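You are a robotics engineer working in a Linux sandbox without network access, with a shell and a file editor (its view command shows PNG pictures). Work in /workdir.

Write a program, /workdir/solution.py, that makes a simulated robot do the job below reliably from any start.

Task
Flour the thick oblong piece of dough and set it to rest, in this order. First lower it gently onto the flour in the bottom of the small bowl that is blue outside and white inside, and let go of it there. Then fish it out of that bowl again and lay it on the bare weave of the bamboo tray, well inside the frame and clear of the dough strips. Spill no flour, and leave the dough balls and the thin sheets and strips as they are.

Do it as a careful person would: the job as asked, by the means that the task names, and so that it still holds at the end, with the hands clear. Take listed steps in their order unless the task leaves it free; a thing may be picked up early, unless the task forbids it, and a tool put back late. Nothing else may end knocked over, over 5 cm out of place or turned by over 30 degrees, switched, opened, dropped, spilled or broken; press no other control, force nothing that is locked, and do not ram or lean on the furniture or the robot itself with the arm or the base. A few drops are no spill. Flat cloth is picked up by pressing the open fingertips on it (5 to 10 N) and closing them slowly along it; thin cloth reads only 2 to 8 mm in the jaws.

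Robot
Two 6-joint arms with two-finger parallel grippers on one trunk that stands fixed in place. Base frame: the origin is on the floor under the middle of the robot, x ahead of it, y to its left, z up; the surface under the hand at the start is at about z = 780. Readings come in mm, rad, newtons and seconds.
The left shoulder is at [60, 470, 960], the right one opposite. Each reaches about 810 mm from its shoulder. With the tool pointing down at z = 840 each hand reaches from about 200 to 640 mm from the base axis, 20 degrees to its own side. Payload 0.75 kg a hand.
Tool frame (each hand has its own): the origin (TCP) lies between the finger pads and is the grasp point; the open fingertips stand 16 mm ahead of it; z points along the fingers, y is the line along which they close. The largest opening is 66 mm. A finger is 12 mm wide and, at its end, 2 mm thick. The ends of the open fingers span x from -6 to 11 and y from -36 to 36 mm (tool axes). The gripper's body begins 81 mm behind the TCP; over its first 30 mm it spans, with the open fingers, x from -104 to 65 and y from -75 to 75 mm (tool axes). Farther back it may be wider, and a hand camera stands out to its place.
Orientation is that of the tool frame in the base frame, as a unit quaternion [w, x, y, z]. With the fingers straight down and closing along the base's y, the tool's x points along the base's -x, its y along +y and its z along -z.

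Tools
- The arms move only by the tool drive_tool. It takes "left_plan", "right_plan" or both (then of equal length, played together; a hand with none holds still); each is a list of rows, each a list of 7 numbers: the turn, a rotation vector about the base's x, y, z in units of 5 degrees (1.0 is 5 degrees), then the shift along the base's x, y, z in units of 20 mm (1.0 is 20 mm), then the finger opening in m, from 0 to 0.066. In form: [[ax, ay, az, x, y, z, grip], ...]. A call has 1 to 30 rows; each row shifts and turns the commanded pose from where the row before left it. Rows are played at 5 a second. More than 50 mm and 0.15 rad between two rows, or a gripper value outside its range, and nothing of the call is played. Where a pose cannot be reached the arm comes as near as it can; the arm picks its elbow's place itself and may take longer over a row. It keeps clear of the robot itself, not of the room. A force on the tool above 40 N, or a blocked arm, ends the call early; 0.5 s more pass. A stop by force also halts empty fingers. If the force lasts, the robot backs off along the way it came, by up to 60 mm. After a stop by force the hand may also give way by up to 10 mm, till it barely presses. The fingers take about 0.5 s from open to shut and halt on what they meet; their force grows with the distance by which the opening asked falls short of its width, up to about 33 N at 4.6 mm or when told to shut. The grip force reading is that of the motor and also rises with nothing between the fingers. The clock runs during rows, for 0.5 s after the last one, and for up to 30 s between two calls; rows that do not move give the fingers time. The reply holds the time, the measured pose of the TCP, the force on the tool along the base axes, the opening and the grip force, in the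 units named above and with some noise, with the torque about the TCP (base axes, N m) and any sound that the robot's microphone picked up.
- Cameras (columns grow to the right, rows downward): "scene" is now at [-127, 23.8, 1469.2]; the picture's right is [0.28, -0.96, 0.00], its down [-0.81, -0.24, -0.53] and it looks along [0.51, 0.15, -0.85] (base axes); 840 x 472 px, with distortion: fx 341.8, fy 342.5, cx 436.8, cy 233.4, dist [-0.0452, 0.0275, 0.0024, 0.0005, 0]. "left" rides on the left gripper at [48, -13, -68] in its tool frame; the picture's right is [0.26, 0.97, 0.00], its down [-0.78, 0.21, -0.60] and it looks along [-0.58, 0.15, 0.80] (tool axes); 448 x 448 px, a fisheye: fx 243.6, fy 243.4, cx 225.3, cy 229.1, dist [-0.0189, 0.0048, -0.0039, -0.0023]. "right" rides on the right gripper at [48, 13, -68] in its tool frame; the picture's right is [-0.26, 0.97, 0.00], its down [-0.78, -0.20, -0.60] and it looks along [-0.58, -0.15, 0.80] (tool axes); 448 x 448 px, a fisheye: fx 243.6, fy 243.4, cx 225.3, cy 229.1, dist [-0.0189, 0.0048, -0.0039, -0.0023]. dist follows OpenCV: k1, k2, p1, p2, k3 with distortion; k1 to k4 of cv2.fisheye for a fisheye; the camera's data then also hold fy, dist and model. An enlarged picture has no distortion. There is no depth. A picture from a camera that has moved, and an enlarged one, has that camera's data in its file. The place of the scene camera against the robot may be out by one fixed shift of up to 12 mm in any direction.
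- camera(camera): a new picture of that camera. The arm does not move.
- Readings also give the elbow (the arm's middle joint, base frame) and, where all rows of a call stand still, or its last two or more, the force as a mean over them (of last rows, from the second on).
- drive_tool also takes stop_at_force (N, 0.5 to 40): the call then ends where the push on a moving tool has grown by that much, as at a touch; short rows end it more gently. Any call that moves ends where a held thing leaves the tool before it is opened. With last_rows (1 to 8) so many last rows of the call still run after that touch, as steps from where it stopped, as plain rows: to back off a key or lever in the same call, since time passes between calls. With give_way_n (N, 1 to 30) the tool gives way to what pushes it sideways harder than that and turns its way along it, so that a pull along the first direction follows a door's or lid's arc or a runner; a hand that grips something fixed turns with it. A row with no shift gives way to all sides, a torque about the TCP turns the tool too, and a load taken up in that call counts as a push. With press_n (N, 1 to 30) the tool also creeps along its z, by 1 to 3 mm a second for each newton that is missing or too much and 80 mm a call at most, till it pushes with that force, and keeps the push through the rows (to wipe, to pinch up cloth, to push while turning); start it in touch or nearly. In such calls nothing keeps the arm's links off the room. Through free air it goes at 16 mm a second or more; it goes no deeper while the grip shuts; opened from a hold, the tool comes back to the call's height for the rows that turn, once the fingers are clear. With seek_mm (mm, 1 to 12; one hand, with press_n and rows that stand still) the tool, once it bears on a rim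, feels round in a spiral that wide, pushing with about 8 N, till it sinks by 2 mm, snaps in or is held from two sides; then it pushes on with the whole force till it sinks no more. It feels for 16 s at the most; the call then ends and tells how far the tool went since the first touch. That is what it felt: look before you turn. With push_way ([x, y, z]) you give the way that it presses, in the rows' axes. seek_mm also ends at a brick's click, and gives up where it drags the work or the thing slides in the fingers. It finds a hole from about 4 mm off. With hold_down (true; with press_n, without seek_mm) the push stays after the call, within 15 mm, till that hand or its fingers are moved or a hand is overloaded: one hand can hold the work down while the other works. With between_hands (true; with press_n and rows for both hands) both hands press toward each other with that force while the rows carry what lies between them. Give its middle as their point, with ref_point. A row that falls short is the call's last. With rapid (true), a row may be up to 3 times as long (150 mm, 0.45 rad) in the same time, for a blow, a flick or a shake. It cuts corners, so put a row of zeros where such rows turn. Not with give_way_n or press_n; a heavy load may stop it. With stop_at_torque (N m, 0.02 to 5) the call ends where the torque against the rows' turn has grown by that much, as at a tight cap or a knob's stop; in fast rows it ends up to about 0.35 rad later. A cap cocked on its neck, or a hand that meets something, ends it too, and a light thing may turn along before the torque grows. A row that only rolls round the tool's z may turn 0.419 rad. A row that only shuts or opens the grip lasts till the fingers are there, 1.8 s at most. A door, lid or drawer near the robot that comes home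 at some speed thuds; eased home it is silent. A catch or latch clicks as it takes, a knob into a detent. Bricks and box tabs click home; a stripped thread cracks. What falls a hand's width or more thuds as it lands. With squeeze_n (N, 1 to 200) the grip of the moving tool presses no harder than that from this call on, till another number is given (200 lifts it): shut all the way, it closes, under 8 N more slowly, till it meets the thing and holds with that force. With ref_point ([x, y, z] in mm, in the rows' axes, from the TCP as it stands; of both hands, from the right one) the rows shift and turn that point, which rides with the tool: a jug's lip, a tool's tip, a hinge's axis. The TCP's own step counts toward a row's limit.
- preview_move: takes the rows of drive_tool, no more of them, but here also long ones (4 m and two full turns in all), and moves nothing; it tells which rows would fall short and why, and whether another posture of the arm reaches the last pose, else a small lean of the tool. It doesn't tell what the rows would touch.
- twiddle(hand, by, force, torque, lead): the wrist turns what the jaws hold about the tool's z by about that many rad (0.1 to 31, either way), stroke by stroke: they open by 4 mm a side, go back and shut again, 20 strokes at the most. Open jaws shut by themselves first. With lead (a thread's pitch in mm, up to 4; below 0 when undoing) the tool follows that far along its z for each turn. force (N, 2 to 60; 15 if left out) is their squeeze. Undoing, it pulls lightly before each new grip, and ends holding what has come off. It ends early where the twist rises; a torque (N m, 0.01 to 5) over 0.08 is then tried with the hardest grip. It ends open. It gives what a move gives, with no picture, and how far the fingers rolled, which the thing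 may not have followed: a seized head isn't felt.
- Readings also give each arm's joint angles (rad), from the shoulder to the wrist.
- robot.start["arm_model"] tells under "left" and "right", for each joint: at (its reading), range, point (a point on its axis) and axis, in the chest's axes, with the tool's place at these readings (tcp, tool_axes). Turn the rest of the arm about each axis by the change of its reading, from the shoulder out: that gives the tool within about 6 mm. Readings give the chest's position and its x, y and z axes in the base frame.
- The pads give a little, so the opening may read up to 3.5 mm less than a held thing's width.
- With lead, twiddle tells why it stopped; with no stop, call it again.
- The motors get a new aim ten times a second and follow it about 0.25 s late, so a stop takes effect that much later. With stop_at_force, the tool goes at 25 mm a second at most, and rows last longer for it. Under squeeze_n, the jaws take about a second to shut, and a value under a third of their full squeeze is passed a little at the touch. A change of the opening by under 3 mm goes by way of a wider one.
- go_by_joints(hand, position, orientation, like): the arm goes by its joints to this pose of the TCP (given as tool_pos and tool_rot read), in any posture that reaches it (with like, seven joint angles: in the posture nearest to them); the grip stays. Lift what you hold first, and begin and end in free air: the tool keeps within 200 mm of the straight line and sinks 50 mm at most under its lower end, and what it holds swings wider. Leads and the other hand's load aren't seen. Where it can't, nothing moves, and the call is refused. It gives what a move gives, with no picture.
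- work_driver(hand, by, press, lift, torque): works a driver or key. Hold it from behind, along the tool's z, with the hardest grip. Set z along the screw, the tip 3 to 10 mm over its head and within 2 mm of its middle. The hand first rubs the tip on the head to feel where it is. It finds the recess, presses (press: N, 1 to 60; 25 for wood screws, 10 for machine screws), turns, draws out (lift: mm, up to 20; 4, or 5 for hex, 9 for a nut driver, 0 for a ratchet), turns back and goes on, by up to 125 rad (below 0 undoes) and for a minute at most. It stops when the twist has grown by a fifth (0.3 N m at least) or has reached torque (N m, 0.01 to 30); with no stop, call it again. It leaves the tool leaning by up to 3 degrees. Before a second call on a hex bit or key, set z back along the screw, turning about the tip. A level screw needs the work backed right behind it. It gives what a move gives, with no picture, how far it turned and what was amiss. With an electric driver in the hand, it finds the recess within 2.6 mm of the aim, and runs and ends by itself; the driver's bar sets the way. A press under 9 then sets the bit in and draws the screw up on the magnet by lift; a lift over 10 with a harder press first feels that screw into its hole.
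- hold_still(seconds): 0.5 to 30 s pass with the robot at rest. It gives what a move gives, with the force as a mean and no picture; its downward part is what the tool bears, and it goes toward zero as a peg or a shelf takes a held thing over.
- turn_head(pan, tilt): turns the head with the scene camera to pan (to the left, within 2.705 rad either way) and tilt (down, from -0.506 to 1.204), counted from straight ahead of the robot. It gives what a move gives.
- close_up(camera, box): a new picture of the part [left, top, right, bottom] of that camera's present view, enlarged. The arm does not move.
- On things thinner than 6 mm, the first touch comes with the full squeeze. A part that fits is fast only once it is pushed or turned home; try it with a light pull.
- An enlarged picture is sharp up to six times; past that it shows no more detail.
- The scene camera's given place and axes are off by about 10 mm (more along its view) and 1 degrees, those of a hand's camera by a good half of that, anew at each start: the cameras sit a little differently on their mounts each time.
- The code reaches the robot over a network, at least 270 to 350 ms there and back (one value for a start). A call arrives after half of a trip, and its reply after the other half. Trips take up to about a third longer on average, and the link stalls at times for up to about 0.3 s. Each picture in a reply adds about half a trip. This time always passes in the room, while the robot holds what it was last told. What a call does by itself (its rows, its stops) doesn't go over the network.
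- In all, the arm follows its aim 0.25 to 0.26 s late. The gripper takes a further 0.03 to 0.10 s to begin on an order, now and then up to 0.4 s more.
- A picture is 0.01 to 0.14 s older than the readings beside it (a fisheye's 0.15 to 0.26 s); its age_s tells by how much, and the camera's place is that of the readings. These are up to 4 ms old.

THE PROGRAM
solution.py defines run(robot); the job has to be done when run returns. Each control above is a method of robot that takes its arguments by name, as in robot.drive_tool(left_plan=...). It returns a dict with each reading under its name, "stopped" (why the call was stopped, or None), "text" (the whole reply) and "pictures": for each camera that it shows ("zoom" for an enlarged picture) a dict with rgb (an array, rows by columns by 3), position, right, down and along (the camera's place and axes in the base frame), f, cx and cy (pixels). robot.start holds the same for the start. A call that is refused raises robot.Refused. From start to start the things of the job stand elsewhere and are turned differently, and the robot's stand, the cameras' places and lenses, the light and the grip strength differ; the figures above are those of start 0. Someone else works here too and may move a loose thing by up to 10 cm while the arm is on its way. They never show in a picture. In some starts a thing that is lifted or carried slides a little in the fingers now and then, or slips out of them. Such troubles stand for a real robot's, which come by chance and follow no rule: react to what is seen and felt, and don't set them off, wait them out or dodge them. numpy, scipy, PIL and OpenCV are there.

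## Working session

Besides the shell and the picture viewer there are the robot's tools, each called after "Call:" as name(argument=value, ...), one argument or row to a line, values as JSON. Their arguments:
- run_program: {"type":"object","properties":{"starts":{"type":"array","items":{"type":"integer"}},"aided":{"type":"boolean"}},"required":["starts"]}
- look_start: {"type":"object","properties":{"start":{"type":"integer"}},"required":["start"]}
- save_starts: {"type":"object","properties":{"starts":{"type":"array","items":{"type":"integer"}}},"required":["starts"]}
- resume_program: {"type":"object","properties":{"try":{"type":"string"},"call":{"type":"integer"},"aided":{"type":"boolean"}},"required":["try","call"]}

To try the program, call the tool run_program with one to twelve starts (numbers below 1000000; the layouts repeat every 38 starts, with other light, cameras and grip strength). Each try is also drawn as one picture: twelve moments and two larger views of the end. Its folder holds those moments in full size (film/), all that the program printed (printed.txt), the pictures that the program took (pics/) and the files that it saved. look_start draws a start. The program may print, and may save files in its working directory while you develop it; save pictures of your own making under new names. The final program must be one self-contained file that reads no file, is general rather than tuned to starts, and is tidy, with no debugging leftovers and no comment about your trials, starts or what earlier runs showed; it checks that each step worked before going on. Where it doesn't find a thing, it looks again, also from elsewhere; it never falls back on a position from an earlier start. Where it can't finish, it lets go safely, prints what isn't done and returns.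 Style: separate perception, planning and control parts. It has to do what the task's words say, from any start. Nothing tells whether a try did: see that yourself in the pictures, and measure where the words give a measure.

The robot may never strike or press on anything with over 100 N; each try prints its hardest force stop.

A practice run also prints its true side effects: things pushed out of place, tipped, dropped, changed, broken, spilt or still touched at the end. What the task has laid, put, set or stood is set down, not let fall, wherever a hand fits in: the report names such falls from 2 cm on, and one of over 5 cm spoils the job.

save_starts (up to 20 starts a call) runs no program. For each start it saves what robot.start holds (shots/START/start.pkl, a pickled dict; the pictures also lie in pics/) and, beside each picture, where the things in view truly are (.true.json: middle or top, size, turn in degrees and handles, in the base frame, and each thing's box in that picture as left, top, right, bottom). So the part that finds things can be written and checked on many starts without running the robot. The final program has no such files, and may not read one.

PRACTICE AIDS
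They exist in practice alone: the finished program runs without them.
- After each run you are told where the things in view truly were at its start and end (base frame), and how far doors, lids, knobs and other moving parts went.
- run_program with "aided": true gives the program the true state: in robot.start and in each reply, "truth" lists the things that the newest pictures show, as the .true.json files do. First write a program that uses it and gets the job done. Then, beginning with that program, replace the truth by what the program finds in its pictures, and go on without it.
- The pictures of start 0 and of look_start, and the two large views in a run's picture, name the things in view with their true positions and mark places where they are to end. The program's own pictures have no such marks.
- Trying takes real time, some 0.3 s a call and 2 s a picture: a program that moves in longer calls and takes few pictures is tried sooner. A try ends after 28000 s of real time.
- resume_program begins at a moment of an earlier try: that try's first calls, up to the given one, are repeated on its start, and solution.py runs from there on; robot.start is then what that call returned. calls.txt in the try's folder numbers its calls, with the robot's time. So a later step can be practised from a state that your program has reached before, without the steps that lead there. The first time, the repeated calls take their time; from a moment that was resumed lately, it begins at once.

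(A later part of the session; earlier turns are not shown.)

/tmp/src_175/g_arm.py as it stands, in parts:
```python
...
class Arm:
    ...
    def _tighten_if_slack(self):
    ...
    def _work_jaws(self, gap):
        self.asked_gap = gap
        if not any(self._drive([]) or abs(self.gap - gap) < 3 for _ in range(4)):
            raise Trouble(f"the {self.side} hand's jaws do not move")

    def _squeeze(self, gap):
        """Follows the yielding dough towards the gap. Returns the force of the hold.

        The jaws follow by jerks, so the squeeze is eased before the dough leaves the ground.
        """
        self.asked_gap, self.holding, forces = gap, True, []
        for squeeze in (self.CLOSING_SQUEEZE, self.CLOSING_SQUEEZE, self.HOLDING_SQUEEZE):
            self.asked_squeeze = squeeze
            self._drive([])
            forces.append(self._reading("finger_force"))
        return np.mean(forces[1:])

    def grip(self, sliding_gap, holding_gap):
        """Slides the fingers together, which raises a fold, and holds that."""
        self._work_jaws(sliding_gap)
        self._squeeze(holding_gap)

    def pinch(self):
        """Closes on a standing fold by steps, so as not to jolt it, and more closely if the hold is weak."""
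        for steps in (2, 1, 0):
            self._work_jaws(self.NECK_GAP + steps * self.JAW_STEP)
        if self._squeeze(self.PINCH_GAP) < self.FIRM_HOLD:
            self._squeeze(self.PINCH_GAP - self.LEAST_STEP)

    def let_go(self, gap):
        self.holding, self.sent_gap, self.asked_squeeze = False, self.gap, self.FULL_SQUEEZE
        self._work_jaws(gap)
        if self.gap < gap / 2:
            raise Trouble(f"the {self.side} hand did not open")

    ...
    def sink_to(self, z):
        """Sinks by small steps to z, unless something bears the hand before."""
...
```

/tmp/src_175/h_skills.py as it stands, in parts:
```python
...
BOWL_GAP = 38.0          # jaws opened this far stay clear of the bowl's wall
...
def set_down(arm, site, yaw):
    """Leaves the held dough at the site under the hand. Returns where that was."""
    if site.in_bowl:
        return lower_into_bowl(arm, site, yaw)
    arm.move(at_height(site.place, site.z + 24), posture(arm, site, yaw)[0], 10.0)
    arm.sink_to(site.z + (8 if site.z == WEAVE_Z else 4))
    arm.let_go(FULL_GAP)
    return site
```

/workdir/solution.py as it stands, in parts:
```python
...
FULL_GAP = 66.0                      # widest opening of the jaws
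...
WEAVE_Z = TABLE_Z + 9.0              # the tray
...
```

Call:
resume_program(
  try="177_start1178",
  call=130,
  aided=true,
)

```text
start 1178: the program ran to its end; ended at 244 s after 16 calls; force stops 0; side effects: dough piece is still touched; picture: runs/183_start1178/film.png
truly, at the start (base frame, mm): flattened dough piece middle [427.0, -165.0, 784.0]; cereal bowl middle [283.0, 183.0, 814.0], turned -112.0 degrees; bamboo tray middle [730.0, 472.0, 796.0], turned -90.0 degrees; floury dough bowl middle [608.0, 108.0, 827.0], turned -90.0 degrees; dough lump middle [616.0, 124.0, 827.0]; purple spatula middle [522.0, -246.0, 784.0], turned -151.0 degrees
truly, at the end (base frame, mm): flattened dough piece middle [275.0, 189.0, 841.0]; cereal bowl middle [286.0, 238.0, 814.0], turned 137.0 degrees; bamboo tray middle [730.0, 472.0, 796.0], turned -90.0 degrees; pasta machine crank middle [503.0, -445.0, 871.0], turned to -0.0 degrees (shut 0.0, open 360.0); left fine noodle roller middle [561.0, -585.0, 887.0], turned to 0.0 degrees (shut 0.0, open 360.0); right wide noodle roller middle [562.0, -567.0, 887.0], turned to 0.0 degrees (shut 0.0, open 360.0); right fine noodle roller middle [560.0, -602.0, 887.0], turned to 0.0 degrees (shut 0.0, open 360.0); left wide noodle roller middle [563.0, -550.0, 887.0], turned to 0.0 degrees (shut 0.0, open 360.0); plain roller middle [566.0, -498.0, 880.0], turned to -0.0 degrees (shut 0.0, open 360.0); floury dough bowl middle [608.0, 108.0, 827.0], turned -90.0 degrees; dough lump middle [616.0, 124.0, 827.0]; thickness dial middle [668.0, -486.0, 880.0], turned to 45.0 degrees (shut 0.0, open 270.0)
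truly, parts that move: pasta machine crank turns from 0 (shut) to 360 (open) degrees: -0 at the start, -0 to -0 on the way, -0 at the end; left fine noodle roller turns from 0 (shut) to 360 (open) degrees: 0 at the start, 0 to 0 on the way, 0 at the end; right wide noodle roller turns from 0 (shut) to 360 (open) degrees: 0 at the start, 0 to 0 on the way, 0 at the end; right fine noodle roller turns from 0 (shut) to 360 (open) degrees: 0 at the start, 0 to 0 on the way, 0 at the end; left wide noodle roller turns from 0 (shut) to 360 (open) degrees: 0 at the start, 0 to 0 on the way, 0 at the end; plain roller turns from 0 (shut) to 360 (open) degrees: -0 at the start, -0 to -0 on the way, -0 at the end; thickness dial turns from 0 (shut) to 270 (open) degrees: 45 at the start, 45 to 45 on the way, 45 at the end
mv:4.8/1.7 z815[-1, 7, -12] j1.4:1.9/20.7 j1.4:1.7/20.3 j1.4:1.7/19.7 z817[0, 7, -14] mv:0.1/0.0STOP mv:0.1/0.1 z842[-2, 6, -29] mv:0.1/0.0 mv:0.1/0.0 mv:0.1/0.0 mv:0.1/0.1 mv:0.1/0.1 mv:0.1/0.0 z857[-4, 7, -32]
```

```bash
cd /workdir; python dev/hx.py left 'j([4.5]*3,d=(0,0,26))'
```

```text
(no output)
```

Call:
resume_program(
  try="177_start1178",
  call=130,
  aided=true,
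)

```text
start 1178: the program ran to its end; ended at 242 s after 12 calls; force stops 0; side effects: dough piece is still touched; picture: runs/184_start1178/film.png
truly, at the start (base frame, mm): flattened dough piece middle [427.0, -165.0, 784.0]; cereal bowl middle [283.0, 183.0, 814.0], turned -112.0 degrees; bamboo tray middle [730.0, 472.0, 796.0], turned -90.0 degrees; floury dough bowl middle [608.0, 108.0, 827.0], turned -90.0 degrees; dough lump middle [616.0, 124.0, 827.0]; purple spatula middle [522.0, -246.0, 784.0], turned -151.0 degrees
truly, at the end (base frame, mm): flattened dough piece middle [282.0, 182.0, 907.0]; cereal bowl middle [283.0, 183.0, 814.0], turned -112.0 degrees; bamboo tray middle [730.0, 472.0, 796.0], turned -90.0 degrees; pasta machine crank middle [503.0, -445.0, 871.0], turned to -0.0 degrees (shut 0.0, open 360.0); left fine noodle roller middle [561.0, -585.0, 887.0], turned to 0.0 degrees (shut 0.0, open 360.0); right wide noodle roller middle [562.0, -567.0, 887.0], turned to 0.0 degrees (shut 0.0, open 360.0); right fine noodle roller middle [560.0, -602.0, 887.0], turned to 0.0 degrees (shut 0.0, open 360.0); left wide noodle roller middle [563.0, -550.0, 887.0], turned to 0.0 degrees (shut 0.0, open 360.0); plain roller middle [566.0, -498.0, 880.0], turned to -0.0 degrees (shut 0.0, open 360.0); floury dough bowl middle [608.0, 108.0, 827.0], turned -90.0 degrees; dough lump middle [616.0, 124.0, 827.0]; thickness dial middle [668.0, -486.0, 880.0], turned to 45.0 degrees (shut 0.0, open 270.0)
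truly, parts that move: pasta machine crank turns from 0 (shut) to 360 (open) degrees: -0 at the start, -0 to -0 on the way, -0 at the end; left fine noodle roller turns from 0 (shut) to 360 (open) degrees: 0 at the start, 0 to 0 on the way, 0 at the end; right wide noodle roller turns from 0 (shut) to 360 (open) degrees: 0 at the start, 0 to 0 on the way, 0 at the end; right fine noodle roller turns from 0 (shut) to 360 (open) degrees: 0 at the start, 0 to 0 on the way, 0 at the end; left wide noodle roller turns from 0 (shut) to 360 (open) degrees: 0 at the start, 0 to 0 on the way, 0 at the end; plain roller turns from 0 (shut) to 360 (open) degrees: -0 at the start, -0 to -0 on the way, -0 at the end; thickness dial turns from 0 (shut) to 270 (open) degrees: 45 at the start, 45 to 45 on the way, 45 at the end
mv:4.8/1.7 z815[-1, 7, -12] mv:4.8/1.7 mv:4.8/0.9 z891[-1, 7, -12] mv:4.8/0.9 mv:4.8/1.2 mv:4.8/1.8 mv:4.8/1.6 mv:4.8/0.7 mv:4.8/1.2 z903[-1, 6, -12]
```

```bash
cd /workdir; cp /tmp/final_175.py solution.py; for n in 140 141 149 150 152 153 154 155 156; do echo "$n: $(grep -A1 'out.append(f"z' runs/${n}_*/solution.py | tail -1 | cut -c1-110) => $(grep -v '^$' runs/${n}_*/printed.txt | tail -1 | sed 's/mv://g' | cut -c1-260)"; done; head -2 runs/153_*/calls.txt; for s in 174_start1143 175_start1160; do grep -n hold_still runs/$s/calls.txt | tail -3 | tr '\n' ' '; done
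```

```text
140:  => left [282.1, 121.9, 889.4] 5.2 0.8 None [[-3.0, 1.0, -16.0]] []
141:  => left [405.3, 350.7, 893.3] 5.0 0.0 None [[-5.0, -33.0, -98.0]] []
149:     now['g']=4.5; h(); h(); h() => h:5.0/1.0 h:5.0/0.7 h:5.0/0.4 z799[-2, 1, -14] 5.1/0.7 5.1/0.8 z864[-3, 1, -17] 5.1/1.2 5.1/1.0 5.1/0.9 5.1/1.3 5.2/0.1 5.2/0.0 z882[-1, 166, -108]
150:     j([1.4],4); j([1.4],4); j([1.4],2); h() => j1.4:3.3/5.6 j1.4:3.3/5.2 j1.4:3.6/3.3 h:3.6/3.4 z799[-1, 1, -13] 3.6/3.3 3.6/3.5 z864[-3, 0, -16] 3.6/3.7 3.6/3.7 3.6/3.4 3.6/3.7 3.6/3.2 3.6/2.7 z878[-2, 0, -16]
152:     j([7],2) => j7.0:15.4/3.7 z780[-1, -11, -8] 11.4/0.2STOP 5.8/0.0 z826[3, -5, -54] 5.8/0.0 5.8/0.0 5.8/0.0 5.8/0.0 5.8/0.2 5.8/0.0 z842[-2, -6, -70]
153:     j([7],4); j([7],4); j([7],2) => j7.0:15.4/3.7 j7.0:15.5/3.7 j7.0:15.4/2.3 z780[-2, -11, -8] 14.7/0.8 14.7/0.8 z837[-2, -11, -9] 14.6/0.7 14.6/0.6 14.6/0.0 14.6/1.0 14.6/1.0 14.6/0.5 z857[-1, -9, -11]
154:     j([7],4); j([7],4); j([7],2) => j7.0:12.2/4.6 j7.0:12.0/4.5 j7.0:6.7/12.9 z780[0, -11, -8] 7.3/1.6 7.3/1.0 z838[0, -10, -9] 7.3/1.4 7.3/1.2 7.3/1.5 7.3/1.4 7.3/1.5 7.3/1.3 z854[0, -10, -10]
155:     g=14 if robot.start['t']<100 else 11; j([g]*3,d=(0,0,11)); j([7],4); j([7],4); j([7],2) => 14.1/1.2 j7.0:10.6/2.6STOP j7.0:6.9/3.2 j7.0:6.8/3.0 z780[-1, -11, -8] 6.5/2.7 6.4/2.6 z844[-1, -10, -9] 6.4/2.8 6.4/2.5 6.4/2.8 6.4/2.5 6.4/2.5 6.4/2.7 z861[0, -10, -10]
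156:     g=14 if robot.start['t']<100 else 11; j([g]*3,d=(0,0,11)); j([7],4); j([7],4); j([7],2) => 11.1/0.5STOP j7.0:7.6/2.9 j7.0:7.2/2.1 j7.0:7.1/2.3 z780[0, -11, -8] 7.1/2.6 7.1/2.6 z844[0, -10, -10] 7.1/2.2STOP 7.3/2.3 7.3/2.7 7.3/2.3 7.3/2.2 7.3/2.4 z853[1, -9, -10]
1 3.0 s drive_tool
2 6.3 s drive_tool
131:131 233.8 s hold_still 134:134 238.0 s hold_still 44:44 86.5 s hold_still 98:98 183.7 s hold_still 103:103 189.7 s hold_still 
```

```bash
cd /workdir; diff runs/135_start1027/calls.txt runs/149_start1027/calls.txt | grep '^>' | head -1; sed -n 98,102p runs/175_start1160/calls.txt | tr '\n' ';'; python dev/hx.py left 'j([7.2],4); j([3.6],4); j([3.6],4); j([3.6],2); h()'
```

```text
> 97 182.8 s hold_still
98 183.7 s hold_still;99 184.8 s drive_tool;100 186.0 s drive_tool;101 187.1 s drive_tool;102 188.3 s drive_tool;
```

Call:
resume_program(
  try="177_start1178",
  call=130,
  aided=true,
)

```text
start 1178: the program ran to its end; ended at 247 s after 16 calls; force stops 0; side effects: dough piece is still touched; picture: runs/185_start1178/film.png
truly, at the start (base frame, mm): flattened dough piece middle [427.0, -165.0, 784.0]; cereal bowl middle [283.0, 183.0, 814.0], turned -112.0 degrees; bamboo tray middle [730.0, 472.0, 796.0], turned -90.0 degrees; floury dough bowl middle [608.0, 108.0, 827.0], turned -90.0 degrees; dough lump middle [616.0, 124.0, 827.0]; purple spatula middle [522.0, -246.0, 784.0], turned -151.0 degrees
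truly, at the end (base frame, mm): flattened dough piece middle [282.0, 182.0, 885.0]; cereal bowl middle [283.0, 183.0, 814.0], turned -112.0 degrees; bamboo tray middle [730.0, 472.0, 796.0], turned -90.0 degrees; pasta machine crank middle [503.0, -445.0, 871.0], turned to -0.0 degrees (shut 0.0, open 360.0); left fine noodle roller middle [561.0, -585.0, 887.0], turned to 0.0 degrees (shut 0.0, open 360.0); right wide noodle roller middle [562.0, -567.0, 887.0], turned to 0.0 degrees (shut 0.0, open 360.0); right fine noodle roller middle [560.0, -602.0, 887.0], turned to 0.0 degrees (shut 0.0, open 360.0); left wide noodle roller middle [563.0, -550.0, 887.0], turned to 0.0 degrees (shut 0.0, open 360.0); plain roller middle [566.0, -498.0, 880.0], turned to -0.0 degrees (shut 0.0, open 360.0); floury dough bowl middle [608.0, 108.0, 827.0], turned -90.0 degrees; dough lump middle [616.0, 124.0, 827.0]; thickness dial middle [668.0, -486.0, 880.0], turned to 45.0 degrees (shut 0.0, open 270.0)
truly, parts that move: pasta machine crank turns from 0 (shut) to 360 (open) degrees: -0 at the start, -0 to -0 on the way, -0 at the end; left fine noodle roller turns from 0 (shut) to 360 (open) degrees: 0 at the start, 0 to 0 on the way, 0 at the end; right wide noodle roller turns from 0 (shut) to 360 (open) degrees: 0 at the start, 0 to 0 on the way, 0 at the end; right fine noodle roller turns from 0 (shut) to 360 (open) degrees: 0 at the start, 0 to 0 on the way, 0 at the end; left wide noodle roller turns from 0 (shut) to 360 (open) degrees: 0 at the start, 0 to 0 on the way, 0 at the end; plain roller turns from 0 (shut) to 360 (open) degrees: -0 at the start, -0 to -0 on the way, -0 at the end; thickness dial turns from 0 (shut) to 270 (open) degrees: 45 at the start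, 45 to 45 on the way, 45 at the end
j7.2:6.3/0.0 j3.6:3.8/1.8 j3.6:3.8/2.6 j3.6:3.8/2.3 h:3.8/2.7 z798[-1, 7, -10] mv:3.8/2.6 mv:3.8/2.6 z866[-1, 7, -12] mv:3.8/2.3 mv:3.8/2.8 mv:3.8/2.5 mv:3.8/3.1 mv:3.8/2.8 mv:3.8/2.3 z881[-1, 6, -12]
```

Call:
resume_program(
  try="135_start1027",
  call=96,
  aided=true,
)

```text
start 1027: the program ran to its end; ended at 206 s after 16 calls; force stops 0; side effects: dough piece is still touched; picture: runs/186_start1027/film.png
truly, at the start (base frame, mm): flattened dough piece middle [427.0, -215.0, 784.0]; cereal bowl middle [280.0, 116.0, 814.0], turned -58.0 degrees; bamboo tray middle [742.0, 454.0, 796.0], turned 89.0 degrees; floury dough bowl middle [608.0, 58.0, 827.0], turned -90.0 degrees; dough lump middle [616.0, 74.0, 827.0]; purple spatula middle [522.0, -296.0, 784.0], turned -151.0 degrees; rested dough strip middle [609.0, 483.0, 791.0], its own corners [[688.0, 466.0, 790.0], [688.0, 493.0, 791.0], [531.0, 499.0, 791.0], [530.0, 472.0, 791.0]], 100% lying open; rested dough strip middle [621.0, 520.0, 791.0], its own corners [[709.0, 504.0, 790.0], [709.0, 535.0, 791.0], [532.0, 536.0, 791.0], [533.0, 505.0, 791.0]], 100% lying open; rested dough strip middle [606.0, 559.0, 791.0], its own corners [[681.0, 544.0, 790.0], [681.0, 570.0, 790.0], [532.0, 573.0, 790.0], [532.0, 547.0, 790.0]], 100% lying open
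truly, at the end (base frame, mm): flattened dough piece middle [278.0, 124.0, 878.0]; cereal bowl middle [280.0, 116.0, 814.0], turned -58.0 degrees; bamboo tray middle [742.0, 454.0, 796.0], turned 89.0 degrees; pasta machine crank middle [503.0, -495.0, 871.0], turned to -0.0 degrees (shut 0.0, open 360.0); left wide noodle roller middle [563.0, -600.0, 887.0], turned to 0.0 degrees (shut 0.0, open 360.0); right wide noodle roller middle [562.0, -617.0, 887.0], turned to 0.0 degrees (shut 0.0, open 360.0); plain roller middle [566.0, -548.0, 880.0], turned to -0.0 degrees (shut 0.0, open 360.0); left fine noodle roller middle [561.0, -635.0, 887.0], turned to 0.0 degrees (shut 0.0, open 360.0); right fine noodle roller middle [560.0, -652.0, 887.0], turned to 0.0 degrees (shut 0.0, open 360.0); floury dough bowl middle [608.0, 58.0, 827.0], turned -90.0 degrees; dough lump middle [616.0, 74.0, 827.0]; thickness dial middle [668.0, -536.0, 880.0], turned to 45.0 degrees (shut 0.0, open 270.0)
truly, parts that move: pasta machine crank turns from 0 (shut) to 360 (open) degrees: -0 at the start, -0 to -0 on the way, -0 at the end; right fine noodle roller turns from 0 (shut) to 360 (open) degrees: 0 at the start, 0 to 0 on the way, 0 at the end; thickness dial turns from 0 (shut) to 270 (open) degrees: 45 at the start, 45 to 45 on the way, 45 at the end; left wide noodle roller turns from 0 (shut) to 360 (open) degrees: 0 at the start, 0 to 0 on the way, 0 at the end; right wide noodle roller turns from 0 (shut) to 360 (open) degrees: 0 at the start, 0 to 0 on the way, 0 at the end; plain roller turns from 0 (shut) to 360 (open) degrees: -0 at the start, -0 to -0 on the way, -0 at the end; left fine noodle roller turns from 0 (shut) to 360 (open) degrees: 0 at the start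, 0 to 0 on the way, 0 at the end
j7.2:3.3/8.5 j3.6:1.8/22.2 j3.6:3.8/2.1 j3.6:3.8/2.5 h:3.8/2.0 z799[-2, 2, -13] mv:3.8/2.2 mv:3.8/2.5 z864[-3, 1, -15] mv:3.8/2.0 mv:3.8/2.5 mv:3.8/2.2 mv:3.8/2.1 mv:3.8/2.0 mv:3.8/1.5 z878[-2, 0, -16]
```

Call:
resume_program(
  try="175_start1160",
  call=100,
  aided=true,
)

```text
start 1160: the program ran to its end; ended at 211 s after 16 calls; force stops 0; side effects: dough piece is still touched; picture: runs/187_start1160/film.png
truly, at the start (base frame, mm): flattened dough piece middle [427.0, -215.0, 784.0]; cereal bowl middle [301.0, 7.0, 814.0], turned -88.0 degrees; bamboo tray middle [745.0, 433.0, 796.0], turned 95.0 degrees; dough lump middle [616.0, 74.0, 827.0]; floury dough bowl middle [608.0, 58.0, 827.0], turned -90.0 degrees; rested dough strip middle [610.0, 448.0, 791.0], its own corners [[690.0, 439.0, 790.0], [688.0, 466.0, 791.0], [530.0, 456.0, 791.0], [532.0, 430.0, 791.0]], 100% lying open
truly, at the end (base frame, mm): flattened dough piece middle [308.0, 5.0, 882.0]; cereal bowl middle [301.0, 7.0, 814.0], turned -88.0 degrees; bamboo tray middle [745.0, 433.0, 796.0], turned 95.0 degrees; pasta machine crank middle [503.0, -495.0, 871.0], turned to -0.0 degrees (shut 0.0, open 360.0); floury dough bowl middle [608.0, 58.0, 827.0], turned -90.0 degrees; left wide noodle roller middle [563.0, -600.0, 887.0], turned to 0.0 degrees (shut 0.0, open 360.0); right wide noodle roller middle [562.0, -617.0, 887.0], turned to 0.0 degrees (shut 0.0, open 360.0); dough lump middle [616.0, 74.0, 827.0]; plain roller middle [566.0, -548.0, 880.0], turned to -0.0 degrees (shut 0.0, open 360.0); left fine noodle roller middle [561.0, -635.0, 887.0], turned to 0.0 degrees (shut 0.0, open 360.0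); right fine noodle roller middle [560.0, -652.0, 887.0], turned to 0.0 degrees (shut 0.0, open 360.0); purple spatula middle [522.0, -296.0, 784.0], turned -151.0 degrees; thickness dial middle [668.0, -536.0, 880.0], turned to 45.0 degrees (shut 0.0, open 270.0)
truly, parts that move: pasta machine crank turns from 0 (shut) to 360 (open) degrees: -0 at the start, -0 to -0 on the way, -0 at the end; left wide noodle roller turns from 0 (shut) to 360 (open) degrees: 0 at the start, 0 to 0 on the way, 0 at the end; right wide noodle roller turns from 0 (shut) to 360 (open) degrees: 0 at the start, 0 to 0 on the way, 0 at the end; plain roller turns from 0 (shut) to 360 (open) degrees: -0 at the start, -0 to -0 on the way, -0 at the end; thickness dial turns from 0 (shut) to 270 (open) degrees: 45 at the start, 45 to 45 on the way, 45 at the end; left fine noodle roller turns from 0 (shut) to 360 (open) degrees: 0 at the start, 0 to 0 on the way, 0 at the end; right fine noodle roller turns from 0 (shut) to 360 (open) degrees: 0 at the start, 0 to 0 on the way, 0 at the end
j7.2:8.9/0.0 j3.6:4.1/0.3 j3.6:3.8/0.8 j3.6:3.7/1.9 h:3.7/1.6 z801[-4, -6, -16] mv:4.1/1.8 mv:4.1/1.5 z861[-4, -6, -18] mv:4.1/1.9 mv:4.1/1.3 mv:4.1/1.5 mv:4.1/1.2 mv:4.1/1.6 mv:4.1/1.9 z885[-4, -7, -19]
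```

```bash
cd /workdir; cp /tmp/final_175.py solution.py
```

```text
(no output)
```

```bash
cd /workdir; python - <<'E'
p='src/g_arm.py'; s=open(p).read()
s=s.replace("self.asked_gap, self.holding, forces = gap, True, []","self.asked_gap, forces = gap, []")
s=s.replace("""        self._work_jaws(sliding_gap)
""","""        self._work_jaws(sliding_gap)
        self.holding = True
""")
s=s.replace("so as not to jolt it, and more closely if the hold is weak.","so as not to jolt it; anew and a little closer if the hold is weak.")
s=s.replace("""            self._squeeze(self.PINCH_GAP - self.LEAST_STEP)
""","""            self.let_go(self.NECK_GAP)
            self._squeeze(self.PINCH_GAP - 1)
        self.holding = True
        self._tighten_if_slack()
""")
open(p,'w').write(s)
p='src/h_skills.py'; s=open(p).read()
s=s.replace('''    """Leaves the held dough at the site under the hand. Returns where that was."""
''','''    """Leaves the held dough at the site under the hand. Returns where that was.

    On the tray the jaws open only part way, since a finger may drag the spreading fold along.
    """
''')
s=s.replace("""    arm.sink_to(site.z + (8 if site.z == WEAVE_Z else 4))
    arm.let_go(FULL_GAP)
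""","""    height, gap = (8, BOWL_GAP) if site.z == WEAVE_Z else (4, FULL_GAP)
    arm.sink_to(site.z + height)
    arm.let_go(gap)
""")
open(p,'w').write(s)
E
dev/build.sh final; awk 'length>120' solution.py; diff /tmp/final_175.py solution.py | grep -c '^[<>]'; cp solution.py /tmp/final_188.py; cp -r src /tmp/src_188; cd dev; timeout 500 python mock.py "none slip1 slip2" 2>&1 | grep -E "calls|Error"; cmp /workdir/solution.py /tmp/final_188.py
```

```text
1403 solution.py
20
Done: the floured dough rests on the tray's bare weave. | 101 | calls
Looking again, since the right hand has lost the dough. | Done: the floured dough rests on the tray's bare weave. | 131 | calls
Looking again, since the left hand has lost the dough. | Done: the floured dough rests on the tray's bare weave. | 132 | calls
```

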